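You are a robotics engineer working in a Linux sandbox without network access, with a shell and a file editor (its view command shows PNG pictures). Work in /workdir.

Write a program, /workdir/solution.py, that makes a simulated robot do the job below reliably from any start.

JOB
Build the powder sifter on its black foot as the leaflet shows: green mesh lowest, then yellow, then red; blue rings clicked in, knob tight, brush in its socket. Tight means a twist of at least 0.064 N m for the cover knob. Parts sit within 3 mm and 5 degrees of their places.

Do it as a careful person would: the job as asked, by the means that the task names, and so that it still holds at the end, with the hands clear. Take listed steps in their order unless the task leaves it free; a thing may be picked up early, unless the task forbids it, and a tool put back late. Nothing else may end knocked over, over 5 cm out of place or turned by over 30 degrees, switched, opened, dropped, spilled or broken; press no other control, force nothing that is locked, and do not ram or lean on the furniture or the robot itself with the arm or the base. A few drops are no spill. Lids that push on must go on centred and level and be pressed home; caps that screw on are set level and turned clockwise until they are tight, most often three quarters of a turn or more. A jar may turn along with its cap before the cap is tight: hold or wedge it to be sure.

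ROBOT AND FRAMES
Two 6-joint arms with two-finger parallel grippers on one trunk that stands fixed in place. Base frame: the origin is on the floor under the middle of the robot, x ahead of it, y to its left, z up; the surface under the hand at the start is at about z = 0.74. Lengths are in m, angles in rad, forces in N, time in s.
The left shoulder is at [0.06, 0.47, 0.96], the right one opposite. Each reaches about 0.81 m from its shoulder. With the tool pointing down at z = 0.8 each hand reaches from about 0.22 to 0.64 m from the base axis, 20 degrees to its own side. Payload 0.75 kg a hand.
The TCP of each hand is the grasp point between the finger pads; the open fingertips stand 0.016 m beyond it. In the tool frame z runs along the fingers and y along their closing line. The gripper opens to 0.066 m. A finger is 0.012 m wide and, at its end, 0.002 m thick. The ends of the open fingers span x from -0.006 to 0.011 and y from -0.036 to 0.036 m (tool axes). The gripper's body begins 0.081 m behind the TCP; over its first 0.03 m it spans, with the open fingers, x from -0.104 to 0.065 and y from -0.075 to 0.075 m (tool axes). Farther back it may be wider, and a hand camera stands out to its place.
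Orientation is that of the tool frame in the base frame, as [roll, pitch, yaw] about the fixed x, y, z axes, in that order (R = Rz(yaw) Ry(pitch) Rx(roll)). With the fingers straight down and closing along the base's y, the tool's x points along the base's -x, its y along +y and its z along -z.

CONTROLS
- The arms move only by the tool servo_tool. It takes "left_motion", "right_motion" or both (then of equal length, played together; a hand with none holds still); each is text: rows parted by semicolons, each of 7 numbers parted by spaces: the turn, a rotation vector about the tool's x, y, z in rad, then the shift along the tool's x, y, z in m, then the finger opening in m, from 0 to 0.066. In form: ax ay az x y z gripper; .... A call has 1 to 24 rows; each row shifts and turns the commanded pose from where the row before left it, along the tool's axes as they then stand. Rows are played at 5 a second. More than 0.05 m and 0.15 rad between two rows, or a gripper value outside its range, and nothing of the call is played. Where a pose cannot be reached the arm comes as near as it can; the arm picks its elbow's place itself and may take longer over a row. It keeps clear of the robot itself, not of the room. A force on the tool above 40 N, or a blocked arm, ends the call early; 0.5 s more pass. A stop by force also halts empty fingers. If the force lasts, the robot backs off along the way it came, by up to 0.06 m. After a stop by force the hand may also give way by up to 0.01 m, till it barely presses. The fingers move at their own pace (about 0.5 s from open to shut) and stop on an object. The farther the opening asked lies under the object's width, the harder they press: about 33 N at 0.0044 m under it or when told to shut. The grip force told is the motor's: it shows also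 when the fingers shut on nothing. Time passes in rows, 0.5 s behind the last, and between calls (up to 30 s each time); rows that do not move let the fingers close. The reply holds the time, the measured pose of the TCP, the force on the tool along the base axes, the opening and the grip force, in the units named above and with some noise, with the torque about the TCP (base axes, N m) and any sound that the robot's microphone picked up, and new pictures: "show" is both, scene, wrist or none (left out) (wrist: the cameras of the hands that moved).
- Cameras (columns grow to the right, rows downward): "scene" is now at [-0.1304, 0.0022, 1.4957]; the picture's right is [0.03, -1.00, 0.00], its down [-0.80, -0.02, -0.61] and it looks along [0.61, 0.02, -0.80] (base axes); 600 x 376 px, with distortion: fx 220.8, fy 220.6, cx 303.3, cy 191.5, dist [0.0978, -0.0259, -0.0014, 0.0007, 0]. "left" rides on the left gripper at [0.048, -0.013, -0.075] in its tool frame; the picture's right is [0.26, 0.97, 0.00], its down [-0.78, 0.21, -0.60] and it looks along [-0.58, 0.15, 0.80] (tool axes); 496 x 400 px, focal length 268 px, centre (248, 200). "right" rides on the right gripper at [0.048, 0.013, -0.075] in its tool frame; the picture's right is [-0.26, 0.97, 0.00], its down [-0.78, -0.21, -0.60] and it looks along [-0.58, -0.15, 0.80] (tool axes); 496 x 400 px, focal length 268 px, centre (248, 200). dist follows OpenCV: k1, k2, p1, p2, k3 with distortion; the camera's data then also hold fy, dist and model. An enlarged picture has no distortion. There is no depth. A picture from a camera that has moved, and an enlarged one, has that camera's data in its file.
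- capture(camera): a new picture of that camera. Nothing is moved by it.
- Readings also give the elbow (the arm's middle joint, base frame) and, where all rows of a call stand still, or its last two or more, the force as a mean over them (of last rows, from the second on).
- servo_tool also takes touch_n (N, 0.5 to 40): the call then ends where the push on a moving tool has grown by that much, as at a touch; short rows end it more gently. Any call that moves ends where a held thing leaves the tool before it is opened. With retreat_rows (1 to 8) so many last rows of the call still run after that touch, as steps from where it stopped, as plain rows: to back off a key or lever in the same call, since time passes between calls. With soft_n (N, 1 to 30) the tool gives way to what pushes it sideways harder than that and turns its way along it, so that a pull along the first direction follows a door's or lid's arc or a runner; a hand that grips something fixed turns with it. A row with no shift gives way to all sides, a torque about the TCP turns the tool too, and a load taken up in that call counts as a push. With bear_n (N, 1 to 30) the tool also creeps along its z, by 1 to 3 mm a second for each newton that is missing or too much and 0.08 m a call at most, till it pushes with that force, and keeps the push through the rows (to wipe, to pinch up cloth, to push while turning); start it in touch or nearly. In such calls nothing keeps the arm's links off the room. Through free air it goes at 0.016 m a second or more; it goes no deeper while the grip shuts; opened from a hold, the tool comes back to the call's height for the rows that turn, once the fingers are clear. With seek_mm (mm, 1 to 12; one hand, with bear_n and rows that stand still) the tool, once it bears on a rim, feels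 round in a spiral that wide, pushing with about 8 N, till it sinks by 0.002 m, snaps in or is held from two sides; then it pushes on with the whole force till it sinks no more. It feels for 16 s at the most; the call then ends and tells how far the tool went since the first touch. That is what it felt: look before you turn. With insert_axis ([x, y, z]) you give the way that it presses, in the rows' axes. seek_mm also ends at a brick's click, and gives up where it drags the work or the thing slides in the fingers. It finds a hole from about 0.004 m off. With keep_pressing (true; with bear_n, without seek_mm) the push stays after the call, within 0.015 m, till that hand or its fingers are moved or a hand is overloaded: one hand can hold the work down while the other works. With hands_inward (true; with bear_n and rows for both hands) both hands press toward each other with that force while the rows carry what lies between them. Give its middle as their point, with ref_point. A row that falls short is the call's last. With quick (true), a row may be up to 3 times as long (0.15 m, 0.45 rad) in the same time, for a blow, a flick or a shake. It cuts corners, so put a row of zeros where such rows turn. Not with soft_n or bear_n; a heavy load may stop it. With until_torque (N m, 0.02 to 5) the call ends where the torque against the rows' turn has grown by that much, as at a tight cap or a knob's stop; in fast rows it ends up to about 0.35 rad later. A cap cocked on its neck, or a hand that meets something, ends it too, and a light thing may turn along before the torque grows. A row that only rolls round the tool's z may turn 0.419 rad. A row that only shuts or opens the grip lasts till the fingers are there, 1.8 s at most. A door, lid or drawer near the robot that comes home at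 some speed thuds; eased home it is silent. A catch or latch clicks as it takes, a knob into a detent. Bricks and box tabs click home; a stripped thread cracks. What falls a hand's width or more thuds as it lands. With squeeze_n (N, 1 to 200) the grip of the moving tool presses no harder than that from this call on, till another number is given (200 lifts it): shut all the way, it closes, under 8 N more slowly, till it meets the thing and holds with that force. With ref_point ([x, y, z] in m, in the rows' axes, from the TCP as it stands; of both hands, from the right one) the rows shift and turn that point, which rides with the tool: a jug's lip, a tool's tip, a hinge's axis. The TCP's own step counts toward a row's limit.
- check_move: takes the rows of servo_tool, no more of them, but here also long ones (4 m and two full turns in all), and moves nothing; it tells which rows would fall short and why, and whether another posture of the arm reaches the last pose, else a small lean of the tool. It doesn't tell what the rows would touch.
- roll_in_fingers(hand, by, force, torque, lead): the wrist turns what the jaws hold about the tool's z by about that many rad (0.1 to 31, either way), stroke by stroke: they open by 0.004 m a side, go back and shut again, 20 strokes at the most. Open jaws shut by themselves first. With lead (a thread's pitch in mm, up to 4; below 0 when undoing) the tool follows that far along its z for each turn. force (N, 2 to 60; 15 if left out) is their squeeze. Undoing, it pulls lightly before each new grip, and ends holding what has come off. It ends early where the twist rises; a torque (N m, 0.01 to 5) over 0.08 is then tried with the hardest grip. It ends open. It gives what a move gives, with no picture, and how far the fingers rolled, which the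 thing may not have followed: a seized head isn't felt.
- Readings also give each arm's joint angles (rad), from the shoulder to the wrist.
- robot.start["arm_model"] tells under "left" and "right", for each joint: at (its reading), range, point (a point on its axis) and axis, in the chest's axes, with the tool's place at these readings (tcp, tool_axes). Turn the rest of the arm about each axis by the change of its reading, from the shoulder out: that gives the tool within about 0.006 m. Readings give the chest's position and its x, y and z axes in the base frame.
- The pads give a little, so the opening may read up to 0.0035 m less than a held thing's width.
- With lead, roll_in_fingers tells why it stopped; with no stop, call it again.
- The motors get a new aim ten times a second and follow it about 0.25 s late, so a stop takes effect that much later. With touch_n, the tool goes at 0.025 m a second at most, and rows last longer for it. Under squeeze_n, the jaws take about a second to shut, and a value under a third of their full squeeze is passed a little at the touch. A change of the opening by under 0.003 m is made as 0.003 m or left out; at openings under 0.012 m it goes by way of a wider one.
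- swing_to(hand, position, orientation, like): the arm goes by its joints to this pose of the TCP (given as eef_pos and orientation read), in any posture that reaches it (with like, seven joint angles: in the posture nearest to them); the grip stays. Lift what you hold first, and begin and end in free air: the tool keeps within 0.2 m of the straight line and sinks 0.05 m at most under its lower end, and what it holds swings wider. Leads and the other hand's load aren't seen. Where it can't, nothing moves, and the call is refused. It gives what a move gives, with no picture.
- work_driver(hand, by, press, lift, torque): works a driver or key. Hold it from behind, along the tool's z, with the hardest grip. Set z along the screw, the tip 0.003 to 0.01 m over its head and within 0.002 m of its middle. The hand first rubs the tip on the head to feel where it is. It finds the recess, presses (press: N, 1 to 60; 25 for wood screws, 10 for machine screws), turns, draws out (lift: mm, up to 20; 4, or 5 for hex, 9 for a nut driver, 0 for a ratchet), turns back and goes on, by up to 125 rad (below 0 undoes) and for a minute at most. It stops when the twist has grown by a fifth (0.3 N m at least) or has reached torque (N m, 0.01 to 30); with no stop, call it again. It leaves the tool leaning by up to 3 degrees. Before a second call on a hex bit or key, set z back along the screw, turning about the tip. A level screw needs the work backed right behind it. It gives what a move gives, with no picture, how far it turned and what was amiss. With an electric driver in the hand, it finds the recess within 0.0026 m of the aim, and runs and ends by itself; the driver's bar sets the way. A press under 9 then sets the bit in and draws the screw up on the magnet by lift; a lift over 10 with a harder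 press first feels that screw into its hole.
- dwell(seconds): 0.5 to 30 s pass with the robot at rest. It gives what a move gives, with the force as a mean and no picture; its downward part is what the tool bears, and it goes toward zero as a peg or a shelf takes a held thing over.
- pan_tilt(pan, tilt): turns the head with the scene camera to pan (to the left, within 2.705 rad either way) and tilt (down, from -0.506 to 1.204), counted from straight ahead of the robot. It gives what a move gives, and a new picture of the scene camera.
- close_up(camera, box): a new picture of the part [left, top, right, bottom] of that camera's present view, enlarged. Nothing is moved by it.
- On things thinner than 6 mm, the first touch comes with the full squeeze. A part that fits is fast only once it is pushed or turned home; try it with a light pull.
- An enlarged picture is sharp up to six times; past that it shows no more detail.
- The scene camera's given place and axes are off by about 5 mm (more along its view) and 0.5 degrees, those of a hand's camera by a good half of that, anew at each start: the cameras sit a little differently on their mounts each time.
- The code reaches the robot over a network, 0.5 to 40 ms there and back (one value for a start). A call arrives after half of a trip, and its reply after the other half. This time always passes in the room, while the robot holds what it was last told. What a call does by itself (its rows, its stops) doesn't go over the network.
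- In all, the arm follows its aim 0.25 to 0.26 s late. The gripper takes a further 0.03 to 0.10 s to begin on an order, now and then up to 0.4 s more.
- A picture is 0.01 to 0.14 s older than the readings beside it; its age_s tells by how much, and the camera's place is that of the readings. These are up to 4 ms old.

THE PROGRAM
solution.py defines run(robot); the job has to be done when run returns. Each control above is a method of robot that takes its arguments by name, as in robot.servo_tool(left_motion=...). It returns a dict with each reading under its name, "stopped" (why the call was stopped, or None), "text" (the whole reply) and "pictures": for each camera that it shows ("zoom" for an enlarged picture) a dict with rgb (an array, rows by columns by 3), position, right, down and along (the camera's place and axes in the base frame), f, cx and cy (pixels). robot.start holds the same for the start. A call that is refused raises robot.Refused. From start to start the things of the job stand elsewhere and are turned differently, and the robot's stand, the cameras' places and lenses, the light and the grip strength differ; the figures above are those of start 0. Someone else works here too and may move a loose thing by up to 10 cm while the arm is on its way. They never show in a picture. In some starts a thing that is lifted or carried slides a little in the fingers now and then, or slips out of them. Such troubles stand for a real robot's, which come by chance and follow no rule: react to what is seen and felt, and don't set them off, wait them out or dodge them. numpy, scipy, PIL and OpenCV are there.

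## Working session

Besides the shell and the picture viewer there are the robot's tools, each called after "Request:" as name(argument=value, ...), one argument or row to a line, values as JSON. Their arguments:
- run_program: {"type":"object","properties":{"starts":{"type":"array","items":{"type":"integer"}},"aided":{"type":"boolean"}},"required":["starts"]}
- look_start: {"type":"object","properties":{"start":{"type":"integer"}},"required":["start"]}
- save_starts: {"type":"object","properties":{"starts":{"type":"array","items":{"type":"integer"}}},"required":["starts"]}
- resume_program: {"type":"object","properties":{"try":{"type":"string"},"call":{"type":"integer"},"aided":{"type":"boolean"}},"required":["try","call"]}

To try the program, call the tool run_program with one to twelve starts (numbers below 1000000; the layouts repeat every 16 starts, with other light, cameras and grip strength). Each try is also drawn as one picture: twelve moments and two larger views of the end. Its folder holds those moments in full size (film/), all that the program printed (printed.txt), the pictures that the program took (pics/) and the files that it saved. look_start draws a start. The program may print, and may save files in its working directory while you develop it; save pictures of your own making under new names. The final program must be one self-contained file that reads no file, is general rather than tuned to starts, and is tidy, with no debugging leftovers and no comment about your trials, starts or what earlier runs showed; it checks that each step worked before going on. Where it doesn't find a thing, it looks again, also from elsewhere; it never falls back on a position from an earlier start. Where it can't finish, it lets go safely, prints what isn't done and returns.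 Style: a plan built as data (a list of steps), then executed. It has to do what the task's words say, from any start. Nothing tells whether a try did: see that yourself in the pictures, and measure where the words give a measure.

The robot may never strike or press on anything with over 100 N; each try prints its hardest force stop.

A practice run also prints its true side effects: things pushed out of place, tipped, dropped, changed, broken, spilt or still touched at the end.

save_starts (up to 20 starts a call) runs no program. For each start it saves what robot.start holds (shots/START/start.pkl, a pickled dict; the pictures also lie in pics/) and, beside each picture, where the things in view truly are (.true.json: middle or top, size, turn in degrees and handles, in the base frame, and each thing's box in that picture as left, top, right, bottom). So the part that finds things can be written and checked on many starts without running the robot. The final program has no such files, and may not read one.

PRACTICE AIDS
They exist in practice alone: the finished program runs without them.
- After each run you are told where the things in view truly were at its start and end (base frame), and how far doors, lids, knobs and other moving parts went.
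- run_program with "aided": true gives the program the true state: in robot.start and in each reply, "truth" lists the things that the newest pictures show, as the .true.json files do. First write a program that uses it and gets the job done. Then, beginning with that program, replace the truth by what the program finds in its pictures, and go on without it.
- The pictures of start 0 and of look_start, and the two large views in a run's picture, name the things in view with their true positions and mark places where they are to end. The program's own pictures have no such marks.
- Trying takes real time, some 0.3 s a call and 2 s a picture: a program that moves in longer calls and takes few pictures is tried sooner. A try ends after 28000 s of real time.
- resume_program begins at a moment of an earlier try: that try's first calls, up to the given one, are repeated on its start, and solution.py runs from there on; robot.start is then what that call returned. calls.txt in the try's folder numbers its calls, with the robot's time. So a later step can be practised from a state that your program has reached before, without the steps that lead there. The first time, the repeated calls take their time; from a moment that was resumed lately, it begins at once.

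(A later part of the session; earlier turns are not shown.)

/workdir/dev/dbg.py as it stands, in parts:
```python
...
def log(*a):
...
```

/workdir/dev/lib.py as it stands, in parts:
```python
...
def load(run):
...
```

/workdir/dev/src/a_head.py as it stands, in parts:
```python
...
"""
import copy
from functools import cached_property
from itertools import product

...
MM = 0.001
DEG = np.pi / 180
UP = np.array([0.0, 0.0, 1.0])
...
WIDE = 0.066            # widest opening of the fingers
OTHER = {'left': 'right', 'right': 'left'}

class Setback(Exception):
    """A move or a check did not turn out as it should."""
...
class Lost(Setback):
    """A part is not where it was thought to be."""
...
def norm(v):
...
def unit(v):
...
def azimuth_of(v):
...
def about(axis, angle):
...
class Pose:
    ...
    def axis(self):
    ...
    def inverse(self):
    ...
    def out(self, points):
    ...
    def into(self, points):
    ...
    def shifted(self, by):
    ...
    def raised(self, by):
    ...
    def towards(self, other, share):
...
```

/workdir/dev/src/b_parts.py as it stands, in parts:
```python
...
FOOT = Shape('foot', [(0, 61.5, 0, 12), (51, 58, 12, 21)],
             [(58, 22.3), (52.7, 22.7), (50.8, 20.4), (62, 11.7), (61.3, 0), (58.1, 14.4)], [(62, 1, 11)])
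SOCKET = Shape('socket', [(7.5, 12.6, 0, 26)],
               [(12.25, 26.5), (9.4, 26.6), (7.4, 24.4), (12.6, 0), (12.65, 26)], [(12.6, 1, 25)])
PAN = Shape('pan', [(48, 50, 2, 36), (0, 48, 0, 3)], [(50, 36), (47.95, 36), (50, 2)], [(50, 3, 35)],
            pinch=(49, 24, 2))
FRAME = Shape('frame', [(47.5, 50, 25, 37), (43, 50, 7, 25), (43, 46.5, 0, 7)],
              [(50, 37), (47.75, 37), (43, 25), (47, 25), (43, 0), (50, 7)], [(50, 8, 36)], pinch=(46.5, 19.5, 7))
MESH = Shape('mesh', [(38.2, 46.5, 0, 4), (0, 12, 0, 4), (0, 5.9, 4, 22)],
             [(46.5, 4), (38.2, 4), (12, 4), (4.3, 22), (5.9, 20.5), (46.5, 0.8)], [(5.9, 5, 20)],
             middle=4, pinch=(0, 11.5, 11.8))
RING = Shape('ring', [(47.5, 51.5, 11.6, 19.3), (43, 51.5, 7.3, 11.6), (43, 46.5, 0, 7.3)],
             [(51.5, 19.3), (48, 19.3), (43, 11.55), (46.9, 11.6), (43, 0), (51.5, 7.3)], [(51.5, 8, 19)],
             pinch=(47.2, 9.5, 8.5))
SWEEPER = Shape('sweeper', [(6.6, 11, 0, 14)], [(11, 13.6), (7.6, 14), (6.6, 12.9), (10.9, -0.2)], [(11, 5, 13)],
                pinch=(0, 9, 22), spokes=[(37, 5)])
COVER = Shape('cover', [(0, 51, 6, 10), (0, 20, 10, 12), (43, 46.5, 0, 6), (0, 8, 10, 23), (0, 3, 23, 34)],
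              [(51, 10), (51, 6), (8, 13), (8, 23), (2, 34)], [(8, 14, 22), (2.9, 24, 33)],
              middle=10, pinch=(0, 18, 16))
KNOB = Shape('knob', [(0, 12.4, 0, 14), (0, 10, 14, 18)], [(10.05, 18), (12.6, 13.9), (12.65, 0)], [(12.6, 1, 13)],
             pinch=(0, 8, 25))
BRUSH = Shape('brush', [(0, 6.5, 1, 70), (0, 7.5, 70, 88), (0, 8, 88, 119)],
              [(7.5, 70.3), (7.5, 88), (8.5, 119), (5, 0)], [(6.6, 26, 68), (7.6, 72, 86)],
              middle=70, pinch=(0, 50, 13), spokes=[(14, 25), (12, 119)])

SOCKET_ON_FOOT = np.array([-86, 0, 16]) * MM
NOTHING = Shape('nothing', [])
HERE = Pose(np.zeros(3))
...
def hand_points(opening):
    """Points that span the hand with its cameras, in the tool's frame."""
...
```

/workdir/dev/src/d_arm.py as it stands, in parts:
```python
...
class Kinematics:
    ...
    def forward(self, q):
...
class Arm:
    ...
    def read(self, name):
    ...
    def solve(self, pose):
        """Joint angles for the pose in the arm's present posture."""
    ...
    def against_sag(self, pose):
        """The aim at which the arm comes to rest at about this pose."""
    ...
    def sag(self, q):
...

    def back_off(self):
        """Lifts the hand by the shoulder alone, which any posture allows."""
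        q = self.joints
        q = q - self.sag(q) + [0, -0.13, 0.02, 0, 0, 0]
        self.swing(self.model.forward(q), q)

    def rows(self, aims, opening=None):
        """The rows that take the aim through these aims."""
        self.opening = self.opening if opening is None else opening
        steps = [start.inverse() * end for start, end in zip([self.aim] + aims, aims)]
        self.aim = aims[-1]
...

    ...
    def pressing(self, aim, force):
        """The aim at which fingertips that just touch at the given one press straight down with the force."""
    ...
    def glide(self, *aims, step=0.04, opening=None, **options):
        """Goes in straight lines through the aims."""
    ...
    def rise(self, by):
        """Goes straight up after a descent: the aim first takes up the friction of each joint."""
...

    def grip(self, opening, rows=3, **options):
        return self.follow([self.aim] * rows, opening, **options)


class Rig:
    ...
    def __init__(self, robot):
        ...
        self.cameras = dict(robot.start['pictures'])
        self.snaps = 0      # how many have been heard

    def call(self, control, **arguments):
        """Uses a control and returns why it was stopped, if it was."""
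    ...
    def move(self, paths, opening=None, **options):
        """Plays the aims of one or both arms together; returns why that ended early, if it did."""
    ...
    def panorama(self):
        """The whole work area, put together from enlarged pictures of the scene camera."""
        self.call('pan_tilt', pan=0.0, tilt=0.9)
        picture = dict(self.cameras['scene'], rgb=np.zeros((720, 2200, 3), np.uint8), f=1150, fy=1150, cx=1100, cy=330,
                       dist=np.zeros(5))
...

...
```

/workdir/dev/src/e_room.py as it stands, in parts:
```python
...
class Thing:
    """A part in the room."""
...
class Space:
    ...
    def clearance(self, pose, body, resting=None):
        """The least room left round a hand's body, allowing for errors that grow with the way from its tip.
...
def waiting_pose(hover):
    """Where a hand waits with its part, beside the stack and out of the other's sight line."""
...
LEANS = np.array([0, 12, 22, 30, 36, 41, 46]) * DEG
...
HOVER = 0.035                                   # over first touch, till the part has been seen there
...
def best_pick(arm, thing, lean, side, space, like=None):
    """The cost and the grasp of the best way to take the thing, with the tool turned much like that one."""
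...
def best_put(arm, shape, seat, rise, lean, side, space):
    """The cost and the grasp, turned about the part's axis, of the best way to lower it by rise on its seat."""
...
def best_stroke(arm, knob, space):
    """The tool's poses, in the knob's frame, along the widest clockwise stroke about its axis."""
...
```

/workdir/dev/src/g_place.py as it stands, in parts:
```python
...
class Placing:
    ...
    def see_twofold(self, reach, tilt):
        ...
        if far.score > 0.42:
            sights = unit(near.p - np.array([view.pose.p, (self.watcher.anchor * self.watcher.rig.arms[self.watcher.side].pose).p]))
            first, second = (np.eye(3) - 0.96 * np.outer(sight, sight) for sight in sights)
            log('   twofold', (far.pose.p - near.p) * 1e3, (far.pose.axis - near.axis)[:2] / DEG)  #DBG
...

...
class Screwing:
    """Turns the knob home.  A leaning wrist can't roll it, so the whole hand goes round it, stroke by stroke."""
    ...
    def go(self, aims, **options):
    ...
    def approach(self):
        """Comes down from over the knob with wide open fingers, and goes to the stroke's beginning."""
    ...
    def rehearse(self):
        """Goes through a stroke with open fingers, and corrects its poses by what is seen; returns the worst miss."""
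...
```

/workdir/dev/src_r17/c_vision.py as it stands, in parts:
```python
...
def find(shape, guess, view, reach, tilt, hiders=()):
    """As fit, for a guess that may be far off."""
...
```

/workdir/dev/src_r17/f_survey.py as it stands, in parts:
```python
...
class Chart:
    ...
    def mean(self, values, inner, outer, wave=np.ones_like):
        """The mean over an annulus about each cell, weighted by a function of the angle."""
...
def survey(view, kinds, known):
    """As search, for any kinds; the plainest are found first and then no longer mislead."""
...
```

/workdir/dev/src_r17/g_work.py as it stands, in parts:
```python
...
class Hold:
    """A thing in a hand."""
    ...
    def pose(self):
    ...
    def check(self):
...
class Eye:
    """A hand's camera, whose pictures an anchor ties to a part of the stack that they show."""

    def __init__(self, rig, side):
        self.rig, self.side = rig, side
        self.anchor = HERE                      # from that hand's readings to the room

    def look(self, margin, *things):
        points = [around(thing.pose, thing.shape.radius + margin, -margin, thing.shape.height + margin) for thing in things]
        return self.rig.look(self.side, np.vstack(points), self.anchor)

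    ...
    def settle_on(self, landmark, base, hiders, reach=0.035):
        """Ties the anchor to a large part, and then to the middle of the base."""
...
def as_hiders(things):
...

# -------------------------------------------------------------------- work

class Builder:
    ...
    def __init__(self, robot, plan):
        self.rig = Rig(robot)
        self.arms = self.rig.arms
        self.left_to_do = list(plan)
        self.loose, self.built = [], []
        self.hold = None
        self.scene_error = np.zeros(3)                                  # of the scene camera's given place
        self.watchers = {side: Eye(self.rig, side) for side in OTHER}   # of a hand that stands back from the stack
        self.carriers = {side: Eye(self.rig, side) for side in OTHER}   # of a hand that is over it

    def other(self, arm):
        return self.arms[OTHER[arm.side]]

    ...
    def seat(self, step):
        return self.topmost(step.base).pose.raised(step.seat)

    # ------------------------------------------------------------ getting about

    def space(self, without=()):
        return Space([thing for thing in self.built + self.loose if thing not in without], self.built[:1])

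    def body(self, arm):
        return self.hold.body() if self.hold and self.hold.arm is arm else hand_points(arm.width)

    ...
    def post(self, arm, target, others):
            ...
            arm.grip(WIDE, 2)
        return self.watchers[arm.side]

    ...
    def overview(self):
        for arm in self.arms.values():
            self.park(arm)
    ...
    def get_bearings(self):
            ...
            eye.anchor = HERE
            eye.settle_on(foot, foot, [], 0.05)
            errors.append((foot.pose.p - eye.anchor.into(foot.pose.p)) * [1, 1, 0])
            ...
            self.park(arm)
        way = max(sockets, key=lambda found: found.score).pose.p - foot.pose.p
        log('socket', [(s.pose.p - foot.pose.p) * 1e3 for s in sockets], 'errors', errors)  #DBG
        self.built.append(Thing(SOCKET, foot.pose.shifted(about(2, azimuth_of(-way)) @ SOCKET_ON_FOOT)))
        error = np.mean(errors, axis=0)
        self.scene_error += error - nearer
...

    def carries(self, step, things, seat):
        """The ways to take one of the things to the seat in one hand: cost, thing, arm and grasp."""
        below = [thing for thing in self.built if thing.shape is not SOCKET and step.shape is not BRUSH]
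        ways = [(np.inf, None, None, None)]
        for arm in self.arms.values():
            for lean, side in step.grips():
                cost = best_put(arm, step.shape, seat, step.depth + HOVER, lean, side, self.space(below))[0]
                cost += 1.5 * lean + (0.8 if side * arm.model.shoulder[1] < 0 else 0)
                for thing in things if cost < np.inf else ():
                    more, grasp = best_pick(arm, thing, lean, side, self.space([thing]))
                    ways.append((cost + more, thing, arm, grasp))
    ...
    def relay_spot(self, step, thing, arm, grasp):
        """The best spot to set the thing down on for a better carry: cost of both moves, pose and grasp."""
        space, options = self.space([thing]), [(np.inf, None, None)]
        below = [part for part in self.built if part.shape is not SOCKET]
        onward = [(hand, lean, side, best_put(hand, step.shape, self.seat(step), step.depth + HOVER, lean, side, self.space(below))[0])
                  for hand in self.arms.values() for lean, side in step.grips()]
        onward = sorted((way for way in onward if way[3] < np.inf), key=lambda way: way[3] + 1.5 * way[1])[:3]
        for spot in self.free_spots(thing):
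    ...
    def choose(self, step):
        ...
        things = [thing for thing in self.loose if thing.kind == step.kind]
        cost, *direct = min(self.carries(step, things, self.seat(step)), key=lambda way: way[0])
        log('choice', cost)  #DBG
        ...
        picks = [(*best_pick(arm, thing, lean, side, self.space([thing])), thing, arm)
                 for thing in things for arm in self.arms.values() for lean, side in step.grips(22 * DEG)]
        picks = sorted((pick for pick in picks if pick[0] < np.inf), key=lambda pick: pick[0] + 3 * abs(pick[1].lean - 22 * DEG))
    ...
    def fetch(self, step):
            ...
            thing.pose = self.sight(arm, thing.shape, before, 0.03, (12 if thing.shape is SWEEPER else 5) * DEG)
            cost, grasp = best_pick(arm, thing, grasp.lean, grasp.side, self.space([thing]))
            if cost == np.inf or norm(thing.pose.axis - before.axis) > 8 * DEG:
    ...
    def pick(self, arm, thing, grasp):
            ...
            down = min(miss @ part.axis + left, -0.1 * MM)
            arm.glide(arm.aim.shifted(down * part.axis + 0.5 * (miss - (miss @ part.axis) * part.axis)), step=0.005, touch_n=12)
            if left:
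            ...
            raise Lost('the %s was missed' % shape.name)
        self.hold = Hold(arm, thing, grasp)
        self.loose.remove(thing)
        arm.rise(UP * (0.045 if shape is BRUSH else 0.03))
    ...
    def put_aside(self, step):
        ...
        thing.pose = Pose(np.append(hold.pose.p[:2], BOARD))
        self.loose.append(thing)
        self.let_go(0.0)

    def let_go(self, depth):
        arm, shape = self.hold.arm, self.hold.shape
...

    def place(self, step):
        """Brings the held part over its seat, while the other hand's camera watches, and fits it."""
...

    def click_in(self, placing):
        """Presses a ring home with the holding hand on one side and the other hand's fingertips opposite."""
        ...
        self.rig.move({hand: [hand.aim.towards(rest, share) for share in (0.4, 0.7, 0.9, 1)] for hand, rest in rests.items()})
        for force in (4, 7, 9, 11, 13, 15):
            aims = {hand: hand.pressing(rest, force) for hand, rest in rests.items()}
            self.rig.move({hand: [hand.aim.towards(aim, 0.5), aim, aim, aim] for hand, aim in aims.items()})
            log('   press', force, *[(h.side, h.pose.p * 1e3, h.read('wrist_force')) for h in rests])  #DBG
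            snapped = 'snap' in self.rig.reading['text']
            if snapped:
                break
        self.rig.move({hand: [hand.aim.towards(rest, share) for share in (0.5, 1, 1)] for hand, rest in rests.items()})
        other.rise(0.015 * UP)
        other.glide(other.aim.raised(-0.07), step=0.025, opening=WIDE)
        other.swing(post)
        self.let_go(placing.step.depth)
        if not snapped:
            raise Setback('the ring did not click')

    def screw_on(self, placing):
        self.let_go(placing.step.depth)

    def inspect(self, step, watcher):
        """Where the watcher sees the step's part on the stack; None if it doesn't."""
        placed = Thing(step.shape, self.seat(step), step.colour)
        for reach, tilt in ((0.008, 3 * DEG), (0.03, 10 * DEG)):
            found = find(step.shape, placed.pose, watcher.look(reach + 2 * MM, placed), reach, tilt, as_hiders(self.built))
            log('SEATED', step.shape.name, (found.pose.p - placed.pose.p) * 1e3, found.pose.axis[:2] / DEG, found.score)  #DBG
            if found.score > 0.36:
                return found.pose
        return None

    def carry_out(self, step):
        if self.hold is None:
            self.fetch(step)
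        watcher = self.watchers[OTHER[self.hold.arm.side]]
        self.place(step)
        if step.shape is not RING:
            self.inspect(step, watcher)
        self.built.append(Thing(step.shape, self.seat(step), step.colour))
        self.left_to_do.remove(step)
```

```bash
cd /workdir/dev; python - <<'EOF'
p='src/b_parts.py'; s=open(p).read()
s=s.replace("np.array([-86, 0, 16])","np.array([-86, 0, 17])"); open(p,'w').write(s)
p='src/g_place.py'; s=open(p).read()
s=s.replace("""            sights = unit(near.p - np.array([view.pose.p, (self.watcher.anchor * self.watcher.rig.arms[self.watcher.side].pose).p]))
""","""            sights = unit(near.p - np.array([own.place, self.watcher.place]))
""")
s=s.replace("""    def __init__(self, rig, side):
        self.rig, self.side = rig, side
        self.anchor = HERE                      # from that hand's readings to the room

""","""    def __init__(self, arm):
        self.arm = arm
        self.anchor = HERE                      # from that hand's readings to the room

    @property
    def place(self):
        return (self.anchor * self.arm.pose * self.arm.mount).p

""")
s=s.replace("return self.rig.look(self.side, np.vstack(points), self.anchor)","return self.arm.rig.look(self.arm.side, np.vstack(points), self.anchor)")
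open(p,'w').write(s)

s=open('src/g_work.py').read()
s='\n\n'+s[s.index("# -------------------------------------------------------------------- work"):]
def swap(a,b,new):
    global s
    i=s.index(a); j=s.index(b,i) if b else len(s)
    s=s[:i]+new+s[j:]
swap("        self.hold = None\n        self.scene_error","    def other(self",'''        self.hold = None
        self.delivered = False                                  # whether the step's part may lie on the stack
        self.scene_error = np.zeros(3)                          # of the scene camera's given place
        self.watchers = {arm: Eye(arm) for arm in self.arms}    # of a hand that stands back from the stack
        self.carriers = {arm: Eye(arm) for arm in self.arms}    # of a hand that is over it

''')
s=s.replace("        self.arms = self.rig.arms\n","        self.arms = list(self.rig.arms.values())\n").replace("self.arms.values()","self.arms")
s=s.replace("return self.arms[OTHER[arm.side]]","return self.rig.arms[OTHER[arm.side]]")
s=s.replace("return self.watchers[arm.side]","return self.watchers[arm]")
s=s.replace('''        return self.topmost(step.base).pose.raised(step.seat)
''','''        return self.topmost(step.base).pose.raised(step.seat)

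    def marks(self, step):
        return [self.topmost(shape) for shape in step.marks]
''')
s=s.replace('''    def body(self, arm):
''','''    def space_at_seat(self, step):
        """The free space for a hand at the step's seat; its grips suit what lies under that."""
        return self.space([thing for thing in self.built if thing.shape is not SOCKET and step.shape is not BRUSH])

    def space_at(self, thing):
        """The free space for a hand that takes the thing from the board, or off the stack."""
        beneath = [part for part in self.built if norm((thing.pose.p - part.pose.p)[:2]) < part.shape.radius]
        return self.space([thing] + beneath)

    def body(self, arm):
''')
s=s.replace("eye.settle_on(foot, foot, [], 0.05)","eye.settle_on([foot], [], 0.05)")
swap("        way = max(sockets","        error = np.mean(errors",'''        way = sum((found.pose.p - foot.pose.p) * found.score ** 4 for found in sockets)
        log('socket', [(s.pose.p - foot.pose.p) * 1e3 for s in sockets], [s.score for s in sockets], 'errors', errors)  #DBG
        self.built.append(Thing(SOCKET, foot.pose.shifted(about(2, azimuth_of(-way)) @ SOCKET_ON_FOOT)))
''')
s=s.replace('''        below = [thing for thing in self.built if thing.shape is not SOCKET and step.shape is not BRUSH]
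        ways =''','''        ways =''').replace("lean, side, self.space(below))[0]\n                cost +=","lean, side, self.space_at_seat(step))[0]\n                cost +=")
s=s.replace("best_pick(arm, thing, lean, side, self.space([thing]))","best_pick(arm, thing, lean, side, self.space_at(thing))")
s=s.replace('''        space, options = self.space([thing]), [(np.inf, None, None)]
        below = [part for part in self.built if part.shape is not SOCKET]
        onward = [(hand, lean, side, best_put(hand, step.shape, self.seat(step), step.depth + HOVER, lean, side, self.space(below))[0])
                  for hand in self.arms for lean, side in step.grips()]
''','''        space, options = self.space([thing]), [(np.inf, None, None)]
        onward = [(hand, lean, side, self.best_put(step, hand, lean, side)[0]) for hand in self.arms for lean, side in step.grips]
''')
s=s.replace('''    def carries(self, step, things, seat):
''','''    def best_put(self, step, arm, lean, side):
        return best_put(arm, step.shape, self.seat(step), step.depth + HOVER, lean, side, self.space_at_seat(step))

    def carries(self, step, things):
''').replace("best_put(arm, step.shape, seat, step.depth + HOVER, lean, side, self.space_at_seat(step))[0]","self.best_put(step, arm, lean, side)[0]")
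s=s.replace("self.carries(step, things, self.seat(step))","self.carries(step, things)").replace("step.grips()","step.grips").replace("step.grips(22 * DEG)","step.grips")
s=s.replace("best_pick(arm, thing, grasp.lean, grasp.side, self.space([thing]))","best_pick(arm, thing, grasp.lean, grasp.side, self.space_at(thing), arm.pose)")
s=s.replace("step=0.005, touch_n=12)","step=0.005)")
s=s.replace('''        self.hold = Hold(arm, thing, grasp)
''','''        self.hold, self.delivered = Hold(arm, thing, grasp), False
''')
s=s.replace('''        self.loose.append(thing)
        self.let_go(0.0)
''','''        self.loose.append(thing)
        self.delivered = False
        self.let_go(0.0)
''')
swap("    def place(self, step):","    def click_in(self",'''    def watch(self, arm, step, others):
        """Posts a hand where its camera sees the step's seat, clear of those points, and ties it to the stack."""
        watcher = self.post(arm, self.seat(step).p + UP * (step.depth + 0.5 * step.shape.middle), others)
        watcher.settle_on(self.marks(step), self.built)
        return watcher

    def place(self, step):
        """Brings the held part over its seat and fits it, while the other hand watches; returns that hand's eye."""
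        hold, seat = self.hold, self.seat(step)
        arm, own = hold.arm, self.carriers[hold.arm]
        cost, put = self.best_put(step, arm, hold.lean, hold.side)
        if cost == np.inf:
            raise Setback('the %s is not held so that it reaches its seat' % step.name)
        hover = seat.raised(step.depth + HOVER) * put.tool
        body = hand_points(step.shape.thickness)
        taken = np.vstack([pose.out(body) for pose in (seat * put.tool, hover, waiting_pose(hover))])
        bias = own.anchor.into(hover.p) - hover.p
        self.travel(arm, waiting_pose(hover).shifted(bias))
        hold.check()
        watcher = self.watch(self.other(arm), step, taken)
        hold.check()
        self.delivered = True
        self.swing(arm, waiting_pose(hover).shifted(bias))
        arm.swing(arm.against_sag(hover.shifted(bias)))
        placing = Placing(step, self.topmost(step.base), self.marks(step), self.built, hold, watcher, own)
        placing.lower()
        if step.clicks:
            self.click_in(placing)
        self.let_go(step.depth)
        self.swing(arm, waiting_pose(hover))
        return watcher

''')
swap("        for force in (4, 7","    def inspect(self",'''        for force in (4, 7, 9, 11, 13, 15):
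            aims = {hand: hand.pressing(rest, force) for hand, rest in rests.items()}
            self.rig.move({hand: [hand.aim.towards(aim, 0.5), aim, aim, aim] for hand, aim in aims.items()})
            log('   press', force, *[(h.side, h.pose.p * 1e3, h.read('wrist_force')) for h in rests])  #DBG
            if self.clicked():
                break
        self.rig.move({hand: [hand.aim.towards(rest, share) for share in (0.5, 1, 1)] for hand, rest in rests.items()})
        other.rise(0.015 * UP)
        other.glide(other.aim.raised(-0.07), step=0.025, opening=WIDE)
        other.swing(post)
        if not self.clicked():
            raise Setback('the ring did not click')

    def clicked(self):
        """Whether a snap has been heard since the last part was added."""
        return self.rig.snaps > 0

''')
swap("    def inspect(self",None,'''    def inspect(self, step, watcher):
        """Where the watcher sees the step's part on the stack; None if it doesn't."""
        placed = Thing(step.shape, self.seat(step), step.colour)
        for reach, tilt in ((0.008, 3 * DEG), (0.03, 10 * DEG)):
            found = find(step.shape, placed.pose, watcher.look(reach + 2 * MM, placed), reach, tilt, as_hiders(self.built))
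            log('SEATED', step.shape.name, (found.pose.p - placed.pose.p) * 1e3, found.pose.axis[:2] / DEG, found.score)  #DBG
            if found.score > 0.4:
                return found.pose
        return None

    def confirm(self, step, watcher):
        """Checks that the part sits in its place, from both sides if need be; if it doesn't, it counts as loose."""
        seen = watcher and self.inspect(step, watcher)
        for arm in self.arms:
            if seen and step.sits(seen, self.seat(step)):
                break
            self.park(self.other(arm))
            seen = self.inspect(step, self.watch(arm, step, self.other(arm).pose.out(hand_points(WIDE)))) or seen
        if not (seen and step.sits(seen, self.seat(step)) and (self.clicked() or not step.clicks)):
            self.delivered = False
            if not seen:
                raise Lost('the %s is not on the stack' % step.name)
            self.loose = [thing for thing in self.loose if thing.kind != step.kind] + [Thing(step.shape, seen, step.colour)]
            raise Setback('the %s does not sit right' % step.name)

    def tighten(self, step):
        """Screws the knob down till it sinks no more."""
        seat = self.seat(step)
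        arm = min(self.arms, key=lambda arm: norm(arm.model.shoulder - seat.p))
        self.park(self.other(arm))
        knob = self.carriers[arm].anchor.inverse() * seat.raised(5 * MM)
        tools = best_stroke(arm, knob, self.space_at_seat(step))
        log('stroke', arm.side, len(tools), 'lean %.0f' % (180 - tools[0].tilt / DEG))  #DBG
        self.travel(arm, (knob * tools[len(tools) // 2]).shifted(0.04 * UP))
        screwing = Screwing(arm, knob, step.seat, tools)
        screwing.approach()
        for _ in range(3):
            if screwing.rehearse() < 1.5 * MM:
                break
        self.strokes(screwing)
        arm.rise(0.04 * UP)

    # ---------------------------------------------------------------- the steps

    def add(self, step):
        """Adds the step's part to the stack; after a setback it takes up the work where that stands."""
        watcher = None
        if self.hold is None and not self.delivered:
            self.fetch(step)
        if self.hold:
            watcher = self.place(step)
        self.confirm(step, watcher)
        if step.screws:
            self.tighten(step)
        self.built.append(Thing(step.shape, self.seat(step), step.colour))
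        self.left_to_do.remove(step)
        self.delivered, self.rig.snaps = False, 0

    def free_hands(self):
        """Opens any hand that has no part to carry, and lifts both off what they may touch."""
        if self.hold and not self.hold.firm:
            self.hold = None
        for arm in self.arms:
            if arm.aim and not (self.hold and self.hold.arm is arm) and arm.opening < 0.03:
                arm.grip(min(arm.width + 14 * MM, WIDE), 2, squeeze_n=200)
            if self.space().clearance(arm.pose, self.body(arm)) < 0.025:
                arm.back_off()

    def carry_out(self, step):
        """Tries the step till it is done.  A part that won't go in is taken anew, and a lost one is looked for."""
        for attempt in range(ATTEMPTS):
            try:
                if attempt:
                    self.free_hands()
                if self.hold and attempt and attempt % 2 == 0 and step.shape is not BRUSH:
                    self.put_aside(step)
                return self.add(step)
            except Setback as setback:
                log('SETBACK', setback)  #DBG
                trouble = setback
                if isinstance(setback, Lost):
                    self.loose = [thing for thing in self.loose if thing.kind != step.kind]
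        raise trouble
''')
open('src/h_work.py','w').write(s)
import os; os.remove('src/g_work.py')

p='src/a_head.py'; s=open(p).read()
s=s.replace("OTHER = {","ATTEMPTS = 8            # at each step\nOTHER = {"); open(p,'w').write(s)
EOF
cat > src/z_main.py <<'EOF'


# -------------------------------------------------------------------- plan

class Step:
    """One part to add, with lengths in mm.

    seat is the height of its underside over that of its base, depth the way from first touch down
    to the seat, play how far off the middle it may be lowered, and left the way left as it is let go.
    The cameras take their bearings from the marks, which are the base if none are named.
    """

    def __init__(self, shape, base, seat, depth, play, left=1.5, colour=None, marks=(), clicks=False, screws=False,
                 least_lean=0):
        self.shape, self.base, self.colour, self.marks = shape, base, colour, marks or (base,)
        self.seat, self.depth, self.play, self.left = seat * MM, depth * MM, play * MM, left * MM
        self.clicks, self.screws = clicks, screws
        self.slant = (2.5 if shape.small else 1.3) * DEG
        self.grips = list(product(LEANS[LEANS >= least_lean * DEG], (-1, 1) if shape.pinch_radius else (0,)))
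        self.kind = (shape, colour)
        self.name = ' '.join(filter(None, (colour, shape.name)))

    def sits(self, pose, seat):
        """Whether a part seen at the pose is in its seat; one that screws on need only be on its thread."""
        x, y, z = pose.p - seat.p
        highest = (8 if self.screws else 3.5 if self.shape.small else 2.5) * MM
        return np.hypot(x, y) < 6 * MM and -4 * MM < z < highest and pose.tilt < 1.8 * self.slant


def sieve(colour, base, seat):
    return [Step(FRAME, base, seat, 7, 0.9),
            Step(MESH, FRAME, 25, 12, 0.7, colour=colour),
            Step(RING, FRAME, 29.7, 7.3, 0.8, left=2.5, clicks=True),
            Step(SWEEPER, MESH, 4, 18, 1.2, left=7, marks=(RING,))]


PLAN = [Step(PAN, FOOT, 14.4, 8.3, 1.0),
        *sieve('green', PAN, 29), *sieve('yellow', RING, 12.3), *sieve('red', RING, 12.3),
        Step(COVER, RING, 13.3, 6, 0.9),
        Step(KNOB, COVER, 23, 11, 0.9, left=6, screws=True),
        Step(BRUSH, SOCKET, -2.5, 29, 1.1, left=6, marks=(FOOT, SOCKET), least_lean=29)]

EOF
cat src/h_work.py | sed -n 1,250p
```

```text
# -------------------------------------------------------------------- work

class Builder:
    """Carries out the steps, and knows what lies about and what has been built."""

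    def __init__(self, robot, plan):
        self.rig = Rig(robot)
        self.arms = list(self.rig.arms.values())
        self.left_to_do = list(plan)
        self.loose, self.built = [], []
        self.hold = None
        self.delivered = False                                  # whether the step's part may lie on the stack
        self.scene_error = np.zeros(3)                          # of the scene camera's given place
        self.watchers = {arm: Eye(arm) for arm in self.arms}    # of a hand that stands back from the stack
        self.carriers = {arm: Eye(arm) for arm in self.arms}    # of a hand that is over it

    def other(self, arm):
        return self.rig.arms[OTHER[arm.side]]

    def topmost(self, shape):
        return [thing for thing in self.built if thing.shape is shape][-1]

    def seat(self, step):
        return self.topmost(step.base).pose.raised(step.seat)

    def marks(self, step):
        return [self.topmost(shape) for shape in step.marks]

    # ------------------------------------------------------------ getting about

    def space(self, without=()):
        return Space([thing for thing in self.built + self.loose if thing not in without], self.built[:1])

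    def space_at_seat(self, step):
        """The free space for a hand at the step's seat; its grips suit what lies under that."""
        return self.space([thing for thing in self.built if thing.shape is not SOCKET and step.shape is not BRUSH])

    def space_at(self, thing):
        """The free space for a hand that takes the thing from the board, or off the stack."""
        beneath = [part for part in self.built if norm((thing.pose.p - part.pose.p)[:2]) < part.shape.radius]
        return self.space([thing] + beneath)

    def body(self, arm):
        return self.hold.body() if self.hold and self.hold.arm is arm else hand_points(arm.width)

    def park(self, arm):
        if norm(arm.pose.p - parking_pose(arm).p) > 0.04:
            self.swing(arm, parking_pose(arm))

    def swing(self, arm, goal):
        for stop in route(arm, arm.against_sag(goal), self.body(arm), self.space()):
            arm.swing(*stop)

    def travel(self, arm, goal, make_room=True):
        """Swings to the goal, after parking the other arm if it is in the way."""
        other, body = self.other(arm), self.body(arm)
        way = poses_along(arm, route(arm, arm.against_sag(goal), body, self.space()))
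        if make_room and min(distance_between(pose.out(body), other.pose.out(self.body(other))) for pose in way) < 0.06:
            self.park(other)
        try:
            self.swing(arm, goal)
        except Refusal:
            self.park(other)
            self.park(arm)
            self.swing(arm, goal)

    def post(self, arm, target, others):
        """Brings a hand to where it watches the target, clear of those points."""
        self.travel(arm, best_post(arm, target, self.space(), others), make_room=False)
        if arm.opening != WIDE:
            arm.grip(WIDE, 2)
        return self.watchers[arm]

    # ------------------------------------------------------------------ finding

    def missing(self):
        kinds = [step.kind for step in self.left_to_do]
        for thing in self.loose + ([self.hold.thing] if self.hold else []):
            kinds.remove(thing.kind)
        return kinds

    def overview(self):
        for arm in self.arms:
            self.park(arm)
        view = self.rig.panorama()
        view.pose = view.pose.shifted(-self.scene_error)
        return view

    def get_bearings(self):
        """Finds the foot and the parts with the scene camera, and ties their places to what the hands see."""
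        view = self.overview()
        for arm in self.arms:
            self.rig.measure_mount(arm)
        self.built = search(view, [(FOOT, None)], [])
        if not self.built:
            raise Setback('the foot is not to be seen')
        foot = self.built[0]
        sight = foot.pose.p - view.pose.p
        nearer = sight * (BOARD - foot.pose.p[2]) / sight[2]
        foot.pose, view.pose = Pose(foot.pose.p + nearer), view.pose.shifted(nearer)
        self.loose = survey(view, self.missing(), self.built)
        errors, sockets = [], []
        for arm in self.arms:
            eye = self.post(arm, foot.middle, self.other(arm).pose.out(hand_points(WIDE)))
            eye.anchor = HERE
            eye.settle_on([foot], [], 0.05)
            errors.append((foot.pose.p - eye.anchor.into(foot.pose.p)) * [1, 1, 0])
            socket = Thing(SOCKET, foot.pose.shifted(SOCKET_ON_FOOT))
            sockets.append(find(SOCKET, socket.pose, eye.look(0.02, socket), 0.02, 0.1 * DEG, as_hiders([foot])))
            self.park(arm)
        way = sum((found.pose.p - foot.pose.p) * found.score ** 4 for found in sockets)
        log('socket', [(s.pose.p - foot.pose.p) * 1e3 for s in sockets], [s.score for s in sockets], 'errors', errors)  #DBG
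        self.built.append(Thing(SOCKET, foot.pose.shifted(about(2, azimuth_of(-way)) @ SOCKET_ON_FOOT)))
        error = np.mean(errors, axis=0)
        self.scene_error += error - nearer
        for thing in self.built + self.loose:
            thing.pose = thing.pose.shifted(-error)
        for eye in self.watchers.values():
            eye.anchor = eye.anchor.shifted(-error)

    def look_for(self, kind):
        """Surveys the board anew, and then with the hands' cameras till a part of the kind is found."""
        view = self.overview()
        self.loose = []
        self.loose = survey(view, self.missing(), self.built)
        for arm in self.arms:
            for lookout in lookouts(arm, self.built[0].pose.p):
                if any(thing.kind == kind for thing in self.loose):
                    return
                self.travel(arm, lookout)
                self.loose += search(self.rig.look(arm.side), [kind], self.built + self.loose)
        if not any(thing.kind == kind for thing in self.loose):
            raise Setback('the %s is nowhere to be seen' % kind[0].name)

    def sight(self, arm, shape, guess, reach, tilt):
        """Where the hand's own camera finds a part, by that hand's readings."""
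        found = find(shape, guess, self.rig.look(arm.side, around(guess, shape.radius + reach, 0, shape.height)), reach, tilt)
        if found.score < 0.36:
            raise Lost('the %s is not where it was' % shape.name)
        return found.pose

    # ------------------------------------------------------------------ picking

    def best_put(self, step, arm, lean, side):
        return best_put(arm, step.shape, self.seat(step), step.depth + HOVER, lean, side, self.space_at_seat(step))

    def carries(self, step, things):
        """The ways to take one of the things to the seat in one hand: cost, thing, arm and grasp."""
        ways = [(np.inf, None, None, None)]
        for arm in self.arms:
            for lean, side in step.grips:
                cost = self.best_put(step, arm, lean, side)[0]
                cost += 1.5 * lean + (0.8 if side * arm.model.shoulder[1] < 0 else 0)
                for thing in things if cost < np.inf else ():
                    more, grasp = best_pick(arm, thing, lean, side, self.space_at(thing))
                    ways.append((cost + more, thing, arm, grasp))
        return ways

    def free_spots(self, thing):
        """Poses on the board, near the foot, at which there is ample room for the thing."""
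        spots = self.built[0].pose.p + [(x, y, 0) for x in (-0.14, -0.08, -0.02, 0.04) for y in np.arange(-5, 6) * 0.05]
        gaps = self.space([thing]).gaps(spots) - thing.shape.bulk[:, 0].max()
        return [Pose(spot) for spot, gap in zip(spots, gaps) if gap > min(0.025, gaps.max() - 0.005)]

    def relay_spot(self, step, thing, arm, grasp):
        """The best spot to set the thing down on for a better carry: cost of both moves, pose and grasp."""
        space, options = self.space([thing]), [(np.inf, None, None)]
        onward = [(hand, lean, side, self.best_put(step, hand, lean, side)[0]) for hand in self.arms for lean, side in step.grips]
        onward = sorted((way for way in onward if way[3] < np.inf), key=lambda way: way[3] + 1.5 * way[1])[:3]
        for spot in self.free_spots(thing):
            cost, put = best_put(arm, step.shape, spot, HOVER, grasp.lean, grasp.side, space)
            for hand, lean, side, more in onward if cost < np.inf else ():
                options.append((cost + more + best_pick(hand, Thing(step.shape, spot), lean, side, space)[0], spot, put))
        return min(options, key=lambda option: option[0])

    def choose(self, step):
        """The thing, arm and grasp to begin with, and whether they take it all the way to its seat."""
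        things = [thing for thing in self.loose if thing.kind == step.kind]
        cost, *direct = min(self.carries(step, things), key=lambda way: way[0])
        log('choice', cost)  #DBG
        if cost < 4.5 or (cost < np.inf and step.shape is BRUSH):
            return (*direct, True)
        picks = [(*best_pick(arm, thing, lean, side, self.space_at(thing)), thing, arm)
                 for thing in things for arm in self.arms for lean, side in step.grips]
        picks = sorted((pick for pick in picks if pick[0] < np.inf), key=lambda pick: pick[0] + 3 * abs(pick[1].lean - 22 * DEG))
        for more, grasp, thing, arm in picks[:4] if step.shape is not BRUSH else ():
            if more + self.relay_spot(step, thing, arm, grasp)[0] + 2 < cost:
                return thing, arm, grasp, False
        if cost == np.inf:
            raise Lost('there is no way to take the %s' % step.name)
        return (*direct, True)

    def fetch(self, step):
        """Takes a part for the step in a grip that suits its seat, by way of the board if need be."""
        for _ in range(5):
            if not any(thing.kind == step.kind for thing in self.loose):
                self.look_for(step.kind)
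            thing, arm, grasp, direct = self.choose(step)
            log('plan', arm.side, 'lean %.0f' % (grasp.lean / DEG), thing.pose.p, direct)  #DBG
            self.travel(arm, best_view(arm, thing, thing.pose * grasp.tool, self.space()))
            if arm.opening != thing.shape.opening:
                arm.grip(thing.shape.opening)
            before = thing.pose
            thing.pose = self.sight(arm, thing.shape, before, 0.03, (12 if thing.shape is SWEEPER else 5) * DEG)
            cost, grasp = best_pick(arm, thing, grasp.lean, grasp.side, self.space_at(thing), arm.pose)
            if cost == np.inf or norm(thing.pose.axis - before.axis) > 8 * DEG:
                continue
            self.pick(arm, thing, grasp)
            if direct:
                return
            self.put_aside(step)
        raise Setback('the %s could not be brought into a good grip' % step.name)

    def pick(self, arm, thing, grasp):
        """Brings the fingers over the thing, lowers them, grips and lifts."""
        shape, part = thing.shape, thing.pose
        gap = 0.015 if shape is BRUSH else max(shape.height - shape.pinch_height, 0.008) + 0.012
        over = arm.against_sag((part * grasp.tool).shifted(gap * part.axis))
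        arm.swing(over.shifted(0.018 * part.axis), arm.joints)
        for _ in range(4):
            arm.come_down_to(over, part.axis)
            part = self.sight(arm, shape, part, 0.01, 2 * DEG)
            wanted = (part * grasp.tool).shifted(gap * part.axis)
            miss = wanted.p - arm.pose.p
            log('   miss', miss * 1e3, 'q', arm.joints)  #DBG
            if norm(np.cross(miss, part.axis)) < 1.6 * MM:
                break
            over = arm.aim.turned(rotvec(wanted.R @ arm.pose.R.T), arm.aim.p).shifted(miss)
        for left in (5 * MM, 0):
            miss = (part * grasp.tool).p - arm.pose.p
            down = min(miss @ part.axis + left, -0.1 * MM)
            arm.glide(arm.aim.shifted(down * part.axis + 0.5 * (miss - (miss @ part.axis) * part.axis)), step=0.005)
            if left:
                part = self.sight(arm, shape, part, 0.006, 1 * DEG)
        log('   at grasp', part.R.T @ (arm.pose.p - (part * grasp.tool).p) * 1e3, arm.read('wrist_force'))  #DBG
        arm.grip(0.0, 4)
        log('   width', arm.width)  #DBG
        if not max(0.6 * shape.thickness - 2.5 * MM, 0.5 * MM) < arm.width < shape.thickness + 3 * MM:
            arm.grip(shape.opening)
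            raise Lost('the %s was missed' % shape.name)
        self.hold, self.delivered = Hold(arm, thing, grasp), False
        self.loose.remove(thing)
        arm.rise(UP * (0.045 if shape is BRUSH else 0.03))
        self.hold.check()

    def put_aside(self, step):
        """Sets the held part down on the board, where it is easy to take again."""
        hold = self.hold
```

```bash
cd /workdir/dev; python - <<'EOF'
p='src/h_work.py'; s=open(p).read()
def swap(a,b,new):
    global s
    i=s.index(a); j=s.index(b,i) if b else len(s)
    s=s[:i]+new+s[j:]
s=s.replace("""        self.scene_error = np.zeros(3)                          #""","""        self.disturbed = False                                  # whether the board has to be surveyed anew
        self.scene_error = np.zeros(3)                          #""")
swap("    def space_at(self, thing):","    def body(self",'''    def beneath(self, thing):
        return [part for part in self.built if norm((thing.pose.p - part.pose.p)[:2]) < part.shape.radius]

    def space_at(self, thing):
        """The free space for a hand that takes the thing from the board, or off the stack."""
        return self.space([thing] + self.beneath(thing))

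''')
swap("    def missing(self):","    def overview(self",'''    def missing(self):
        """The kinds of the parts that are still needed, but have not been found."""
        known = [thing.kind for thing in self.loose + ([self.hold.thing] if self.hold else [])]
        return list((Counter(step.kind for step in self.left_to_do) - Counter(known)).elements())

''')
s=s.replace('''        self.loose = []
        self.loose = survey(view, self.missing(), self.built)
        for arm in self.arms:
            for lookout''','''        self.loose = [thing for thing in self.loose if self.delivered and self.beneath(thing)]
        self.loose += survey(view, self.missing(), self.built)
        self.disturbed = False
        for arm in self.arms:
            for lookout''')
s=s.replace('''        things = [thing for thing in self.loose if thing.kind == step.kind]
        cost, *direct''','''        things = [thing for thing in self.loose if thing.kind == step.kind]
        things = [thing for thing in things if self.beneath(thing)] or things
        cost, *direct''')
s=s.replace("            if not any(thing.kind == step.kind for thing in self.loose):\n                self.look_for(step.kind)","            if self.disturbed or not any(thing.kind == step.kind for thing in self.loose):\n                self.look_for(step.kind)")
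s=s.replace('''        if step.clicks:
            self.click_in(placing)
        self.let_go(step.depth)
''','''        if step.clicks:
            self.click_in(placing)
        else:
            self.let_go(step.depth)
''')
s=s.replace('''        other.rise(0.015 * UP)
        other.glide''','''        if self.clicked():
            self.let_go(placing.step.depth)
        other.rise(0.015 * UP)
        other.glide''')
s=s.replace("            if found.score > 0.4:\n                return found.pose\n","            if found.score > 0.4 and found.pose.p[2] > placed.pose.p[2] - 5 * MM:\n                return found.pose\n")
swap("    def confirm(self","    def tighten(self",'''    def confirm(self, step, watcher=None):
        """Whether the part sits in its place, seen from both sides if need be; if it doesn't, it counts as loose."""
        self.loose = [thing for thing in self.loose if thing.kind != step.kind or not self.beneath(thing)]
        seen = watcher and self.inspect(step, watcher)
        for arm in self.arms:
            if not (seen and step.sits(seen, self.seat(step))):
                self.park(self.other(arm))
                seen = self.inspect(step, self.watch(arm, step, self.other(arm).pose.out(hand_points(WIDE)))) or seen
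        if seen and step.sits(seen, self.seat(step)) and (self.clicked() or not step.clicks):
            return True
        if seen:
            self.loose.append(Thing(step.shape, seen, step.colour))
        self.delivered, self.disturbed = bool(seen), not seen
        return False

''')
swap("    def add(self, step):",None,'''    def add(self, step):
        """Adds the step's part to the stack; after a setback it takes up the work where that stands."""
        if self.hold or not (self.delivered and self.confirm(step)):
            if not self.hold:
                self.fetch(step)
            if not self.confirm(step, self.place(step)):
                raise Setback('the %s does not sit right' % step.name)
        if step.screws:
            self.tighten(step)
        self.built.append(Thing(step.shape, self.seat(step), step.colour))
        self.left_to_do.remove(step)
        self.delivered, self.rig.snaps = False, 0

    def free_hands(self):
        """Opens a hand that has no part to carry, and lifts both off what they may touch."""
        if self.hold and not self.hold.firm:
            self.hold, self.disturbed = None, True
        for arm in self.arms:
            if arm.opening == 0 and not (self.hold and self.hold.arm is arm):
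                arm.grip(min(arm.width + 14 * MM, WIDE), 2, squeeze_n=200)
            if arm.aim and self.space().clearance(arm.pose, self.body(arm)) < 0.02:
                arm.back_off()

    def persist(self, action, *step):
        """Tries the action till it works.  A part that won't go in is taken anew, and a lost one is looked for."""
        for attempt in range(ATTEMPTS):
            try:
                if attempt:
                    self.free_hands()
                if attempt and attempt % 2 == 0 and self.hold and self.hold.thing.shape is not BRUSH:
                    self.put_aside(*step)
                return action(*step)
            except Setback as setback:
                log('SETBACK', setback)  #DBG
                self.disturbed |= isinstance(setback, Lost)
                trouble = setback
        raise trouble

    def stand_down(self):
        """Sets down what is still held, and takes the hands away."""
        self.free_hands()
        if self.hold:
            self.put_aside(self.left_to_do[0])
        for arm in self.arms:
            self.park(arm)
''')
open(p,'w').write(s)

p='src/d_arm.py'; s=open(p).read()
swap("    def back_off(self):","    def rows(self","")
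s=s.replace('''    def grip(self, opening''','''    def back_off(self):
        """Lifts the hand straight up or, where that fails, by the shoulder alone."""
        try:
            self.solve(self.aim.shifted(0.05 * UP))
            self.rise(0.04 * UP)
        except Setback:
            q = self.joints - self.sag(self.joints) + [0, -0.1, 0.02, 0, 0, 0]
            self.swing(self.model.forward(q), q)

    def grip(self, opening''')
s=s.replace("""        self.call('pan_tilt', pan=0.0, tilt=0.9)
""","""        self.call('pan_tilt', pan=0.0, tilt=next(self.tilts))
""").replace("""        self.snaps = 0 ""","""        self.tilts = cycle([0.9, 0.88, 0.92])   # of the head, so that no look is the same as the last
        self.snaps = 0 """)
open(p,'w').write(s)
p='src/a_head.py'; s=open(p).read()
s=s.replace("import copy\n","import copy\nfrom collections import Counter\n").replace("import product","import cycle, product")
open(p,'w').write(s)
EOF
cat >> src/z_main.py <<'EOF'

def run(robot):
    builder = Builder(robot, PLAN)
    try:
        builder.persist(builder.get_bearings)
        for step in PLAN:
            log('STEP', step.name)  #DBG
            builder.persist(builder.add, step)
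        print('The sifter is built.')
    except Setback as setback:
        print('Stopped, as %s. Not done: %s.' % (setback, ', '.join(step.name for step in builder.left_to_do)))
    try:
        builder.persist(builder.stand_down)
    except Setback as setback:
        print('The hands could not be taken away, as %s.' % setback)
EOF
python - <<'EOF'
import pickle,json
s=pickle.load(open('/workdir/shots/0/start.pkl','rb')); print({k:(type(v).__name__) for k,v in s.items()}); print({k:(v if k!='rgb' else v.shape) for k,v in s['pictures']['left'].items()})
import glob; print(glob.glob('/workdir/shots/0/pics/*'))
t=json.load(open(glob.glob('/workdir/shots/0/pics/*scene.true.json')[0])); print(t[:3] if isinstance(t,list) else t)
EOF
```

```text
{'stopped': 'NoneType', 'text': 'str', 't': 'float', 'left_eef_pos': 'list', 'left_orientation': 'list', 'left_wrist_force': 'list', 'left_ft_torque': 'list', 'left_width': 'float', 'left_grip_force': 'float', 'left_joint angles': 'list', 'left_elbow': 'list', 'right_eef_pos': 'list', 'right_orientation': 'list', 'right_wrist_force': 'list', 'right_ft_torque': 'list', 'right_width': 'float', 'right_grip_force': 'float', 'right_joint angles': 'list', 'right_elbow': 'list', 'chest position': 'list', 'chest axes': 'list', 'head pan, tilt': 'list', 'pictures': 'dict', 'arm_model': 'dict'}
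{'position': array([0.2925, 0.0794, 1.0757]), 'right': array([-0.251 ,  0.9679,  0.0135]), 'down': array([0.7834, 0.1949, 0.5901]), 'along': array([ 0.5684,  0.1588, -0.8072]), 'f': 268.1, 'cx': 248.0, 'cy': 200.0, 'age_s': 0.121, 'rgb': (400, 496, 3)}
['/workdir/shots/0/pics/000_scene.png', '/workdir/shots/0/pics/000_left.json', '/workdir/shots/0/pics/000_left.png', '/workdir/shots/0/pics/000_scene.json', '/workdir/shots/0/pics/000_scene.true.json', '/workdir/shots/0/pics/000_right.true.json', '/workdir/shots/0/pics/000_right.png', '/workdir/shots/0/pics/000_left.true.json', '/workdir/shots/0/pics/000_right.json']
{'time_s': 0.0, 'things': [{'name': 'sifter pan', 'centre': [0.55, 0.025, 0.77], 'size': [0.1, 0.1, 0.036], 'yaw': -90.0, 'tilt': 0, 'foot_top_z': [0.752, 0.788], 'box': [294, 155, 317, 177]}, {'name': 'sifter frame', 'centre': [0.33, 0.025, 0.77], 'size': [0.1, 0.1, 0.037], 'yaw': -90.0, 'tilt': 0, 'foot_top_z': [0.752, 0.789], 'box': [290, 194, 317, 220]}, {'name': 'green fine mesh', 'centre': [0.292, -0.212, 0.763], 'size': [0.093, 0.093, 0.022], 'yaw': 30.0, 'tilt': 0, 'foot_top_z': [0.752, 0.774], 'box': [354, 209, 379, 232]}, {'name': 'lump sweeper', 'centre': [0.293, -0.086, 0.759], 'size': [0.054, 0.063, 0.014], 'yaw': 28.0, 'tilt': 0, 'foot_top_z': [0.752, 0.766], 'box': [329, 213, 343, 228]}, {'name': 'sifter frame', 'centre': [0.33, 0.153, 0.77], 'size': [0.1, 0.1, 0.037], 'yaw': -90.0, 'tilt': 0, 'foot_top_z': [0.752, 0.789], 'box': [257, 193, 284, 219]}, {'name': 'yellow medium mesh', 'centre': [0.373, -0.529, 0.763], 'size': [0.093, 0.093, 0.022], 'yaw': -6.0, 'tilt': 0, 'foot_top_z': [0.752, 0.774], 'box': [434, 195, 462, 216]}, {'name': 'lump sweeper', 'centre': [0.451, 0.353, 0.753], 'size': [0.054, 0.063, 0.014], 'yaw': 150.0, 'tilt': 28, 'foot_top_z':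 [0.728, 0.778], 'box': [224, 177, 236, 189]}, {'name': 'sifter frame', 'centre': [0.33, 0.281, 0.77], 'size': [0.1, 0.1, 0.037], 'yaw': -90.0, 'tilt': 0, 'foot_top_z': [0.752, 0.789], 'box': [222, 192, 252, 219]}, {'name': 'red coarse mesh', 'centre': [0.307, -0.358, 0.763], 'size': [0.093, 0.093, 0.022], 'yaw': 102.0, 'tilt': 0, 'foot_top_z': [0.752, 0.774], 'box': [392, 208, 419, 230]}, {'name': 'lump sweeper', 'centre': [0.44, -0.273, 0.759], 'size': [0.054, 0.063, 0.014], 'yaw': 133.0, 'tilt': 0, 'foot_top_z': [0.752, 0.766], 'box': [372, 182, 387, 193]}, {'name': 'sifter cover', 'centre': [0.55, 0.153, 0.769], 'size': [0.102, 0.102, 0.034], 'yaw': -90.0, 'tilt': 0, 'foot_top_z': [0.752, 0.786], 'box': [265, 158, 289, 175]}, {'name': 'sieve brush', 'centre': [0.55, 0.281, 0.811], 'size': [0.023, 0.023, 0.119], 'yaw': -90.0, 'tilt': 0, 'foot_top_z': [0.752, 0.871], 'box': [240, 146, 250, 165]}, {'name': 'blue clamp ring', 'centre': [0.55, -0.245, 0.762], 'size': [0.103, 0.103, 0.019], 'yaw': -90.0, 'tilt': 0, 'foot_top_z': [0.752, 0.771], 'box': [354, 159, 379, 178]}, {'name': 'blue clamp ring', 'centre': [0.55, -0.373, 0.762], 'size': [0.103, 0.103, 0.019], 'yaw': -90.0, 'tilt': 0, 'foot_top_z': [0.752, 0.771], 'box': [383, 159, 410, 178]}, {'name': 'blue clamp ring', 'centre': [0.586, -0.519, 0.762], 'size': [0.103, 0.103, 0.019], 'yaw': -49.0, 'tilt': 0, 'foot_top_z': [0.752, 0.771], 'box': [416, 154, 443, 173]}, {'name': 'cover knob', 'centre': [0.468, -0.418, 0.761], 'size': [0.026, 0.026, 0.018], 'yaw': -178.0, 'tilt': 0, 'foot_top_z': [0.752, 0.77], 'box': [408, 181, 416, 188]}]}
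```

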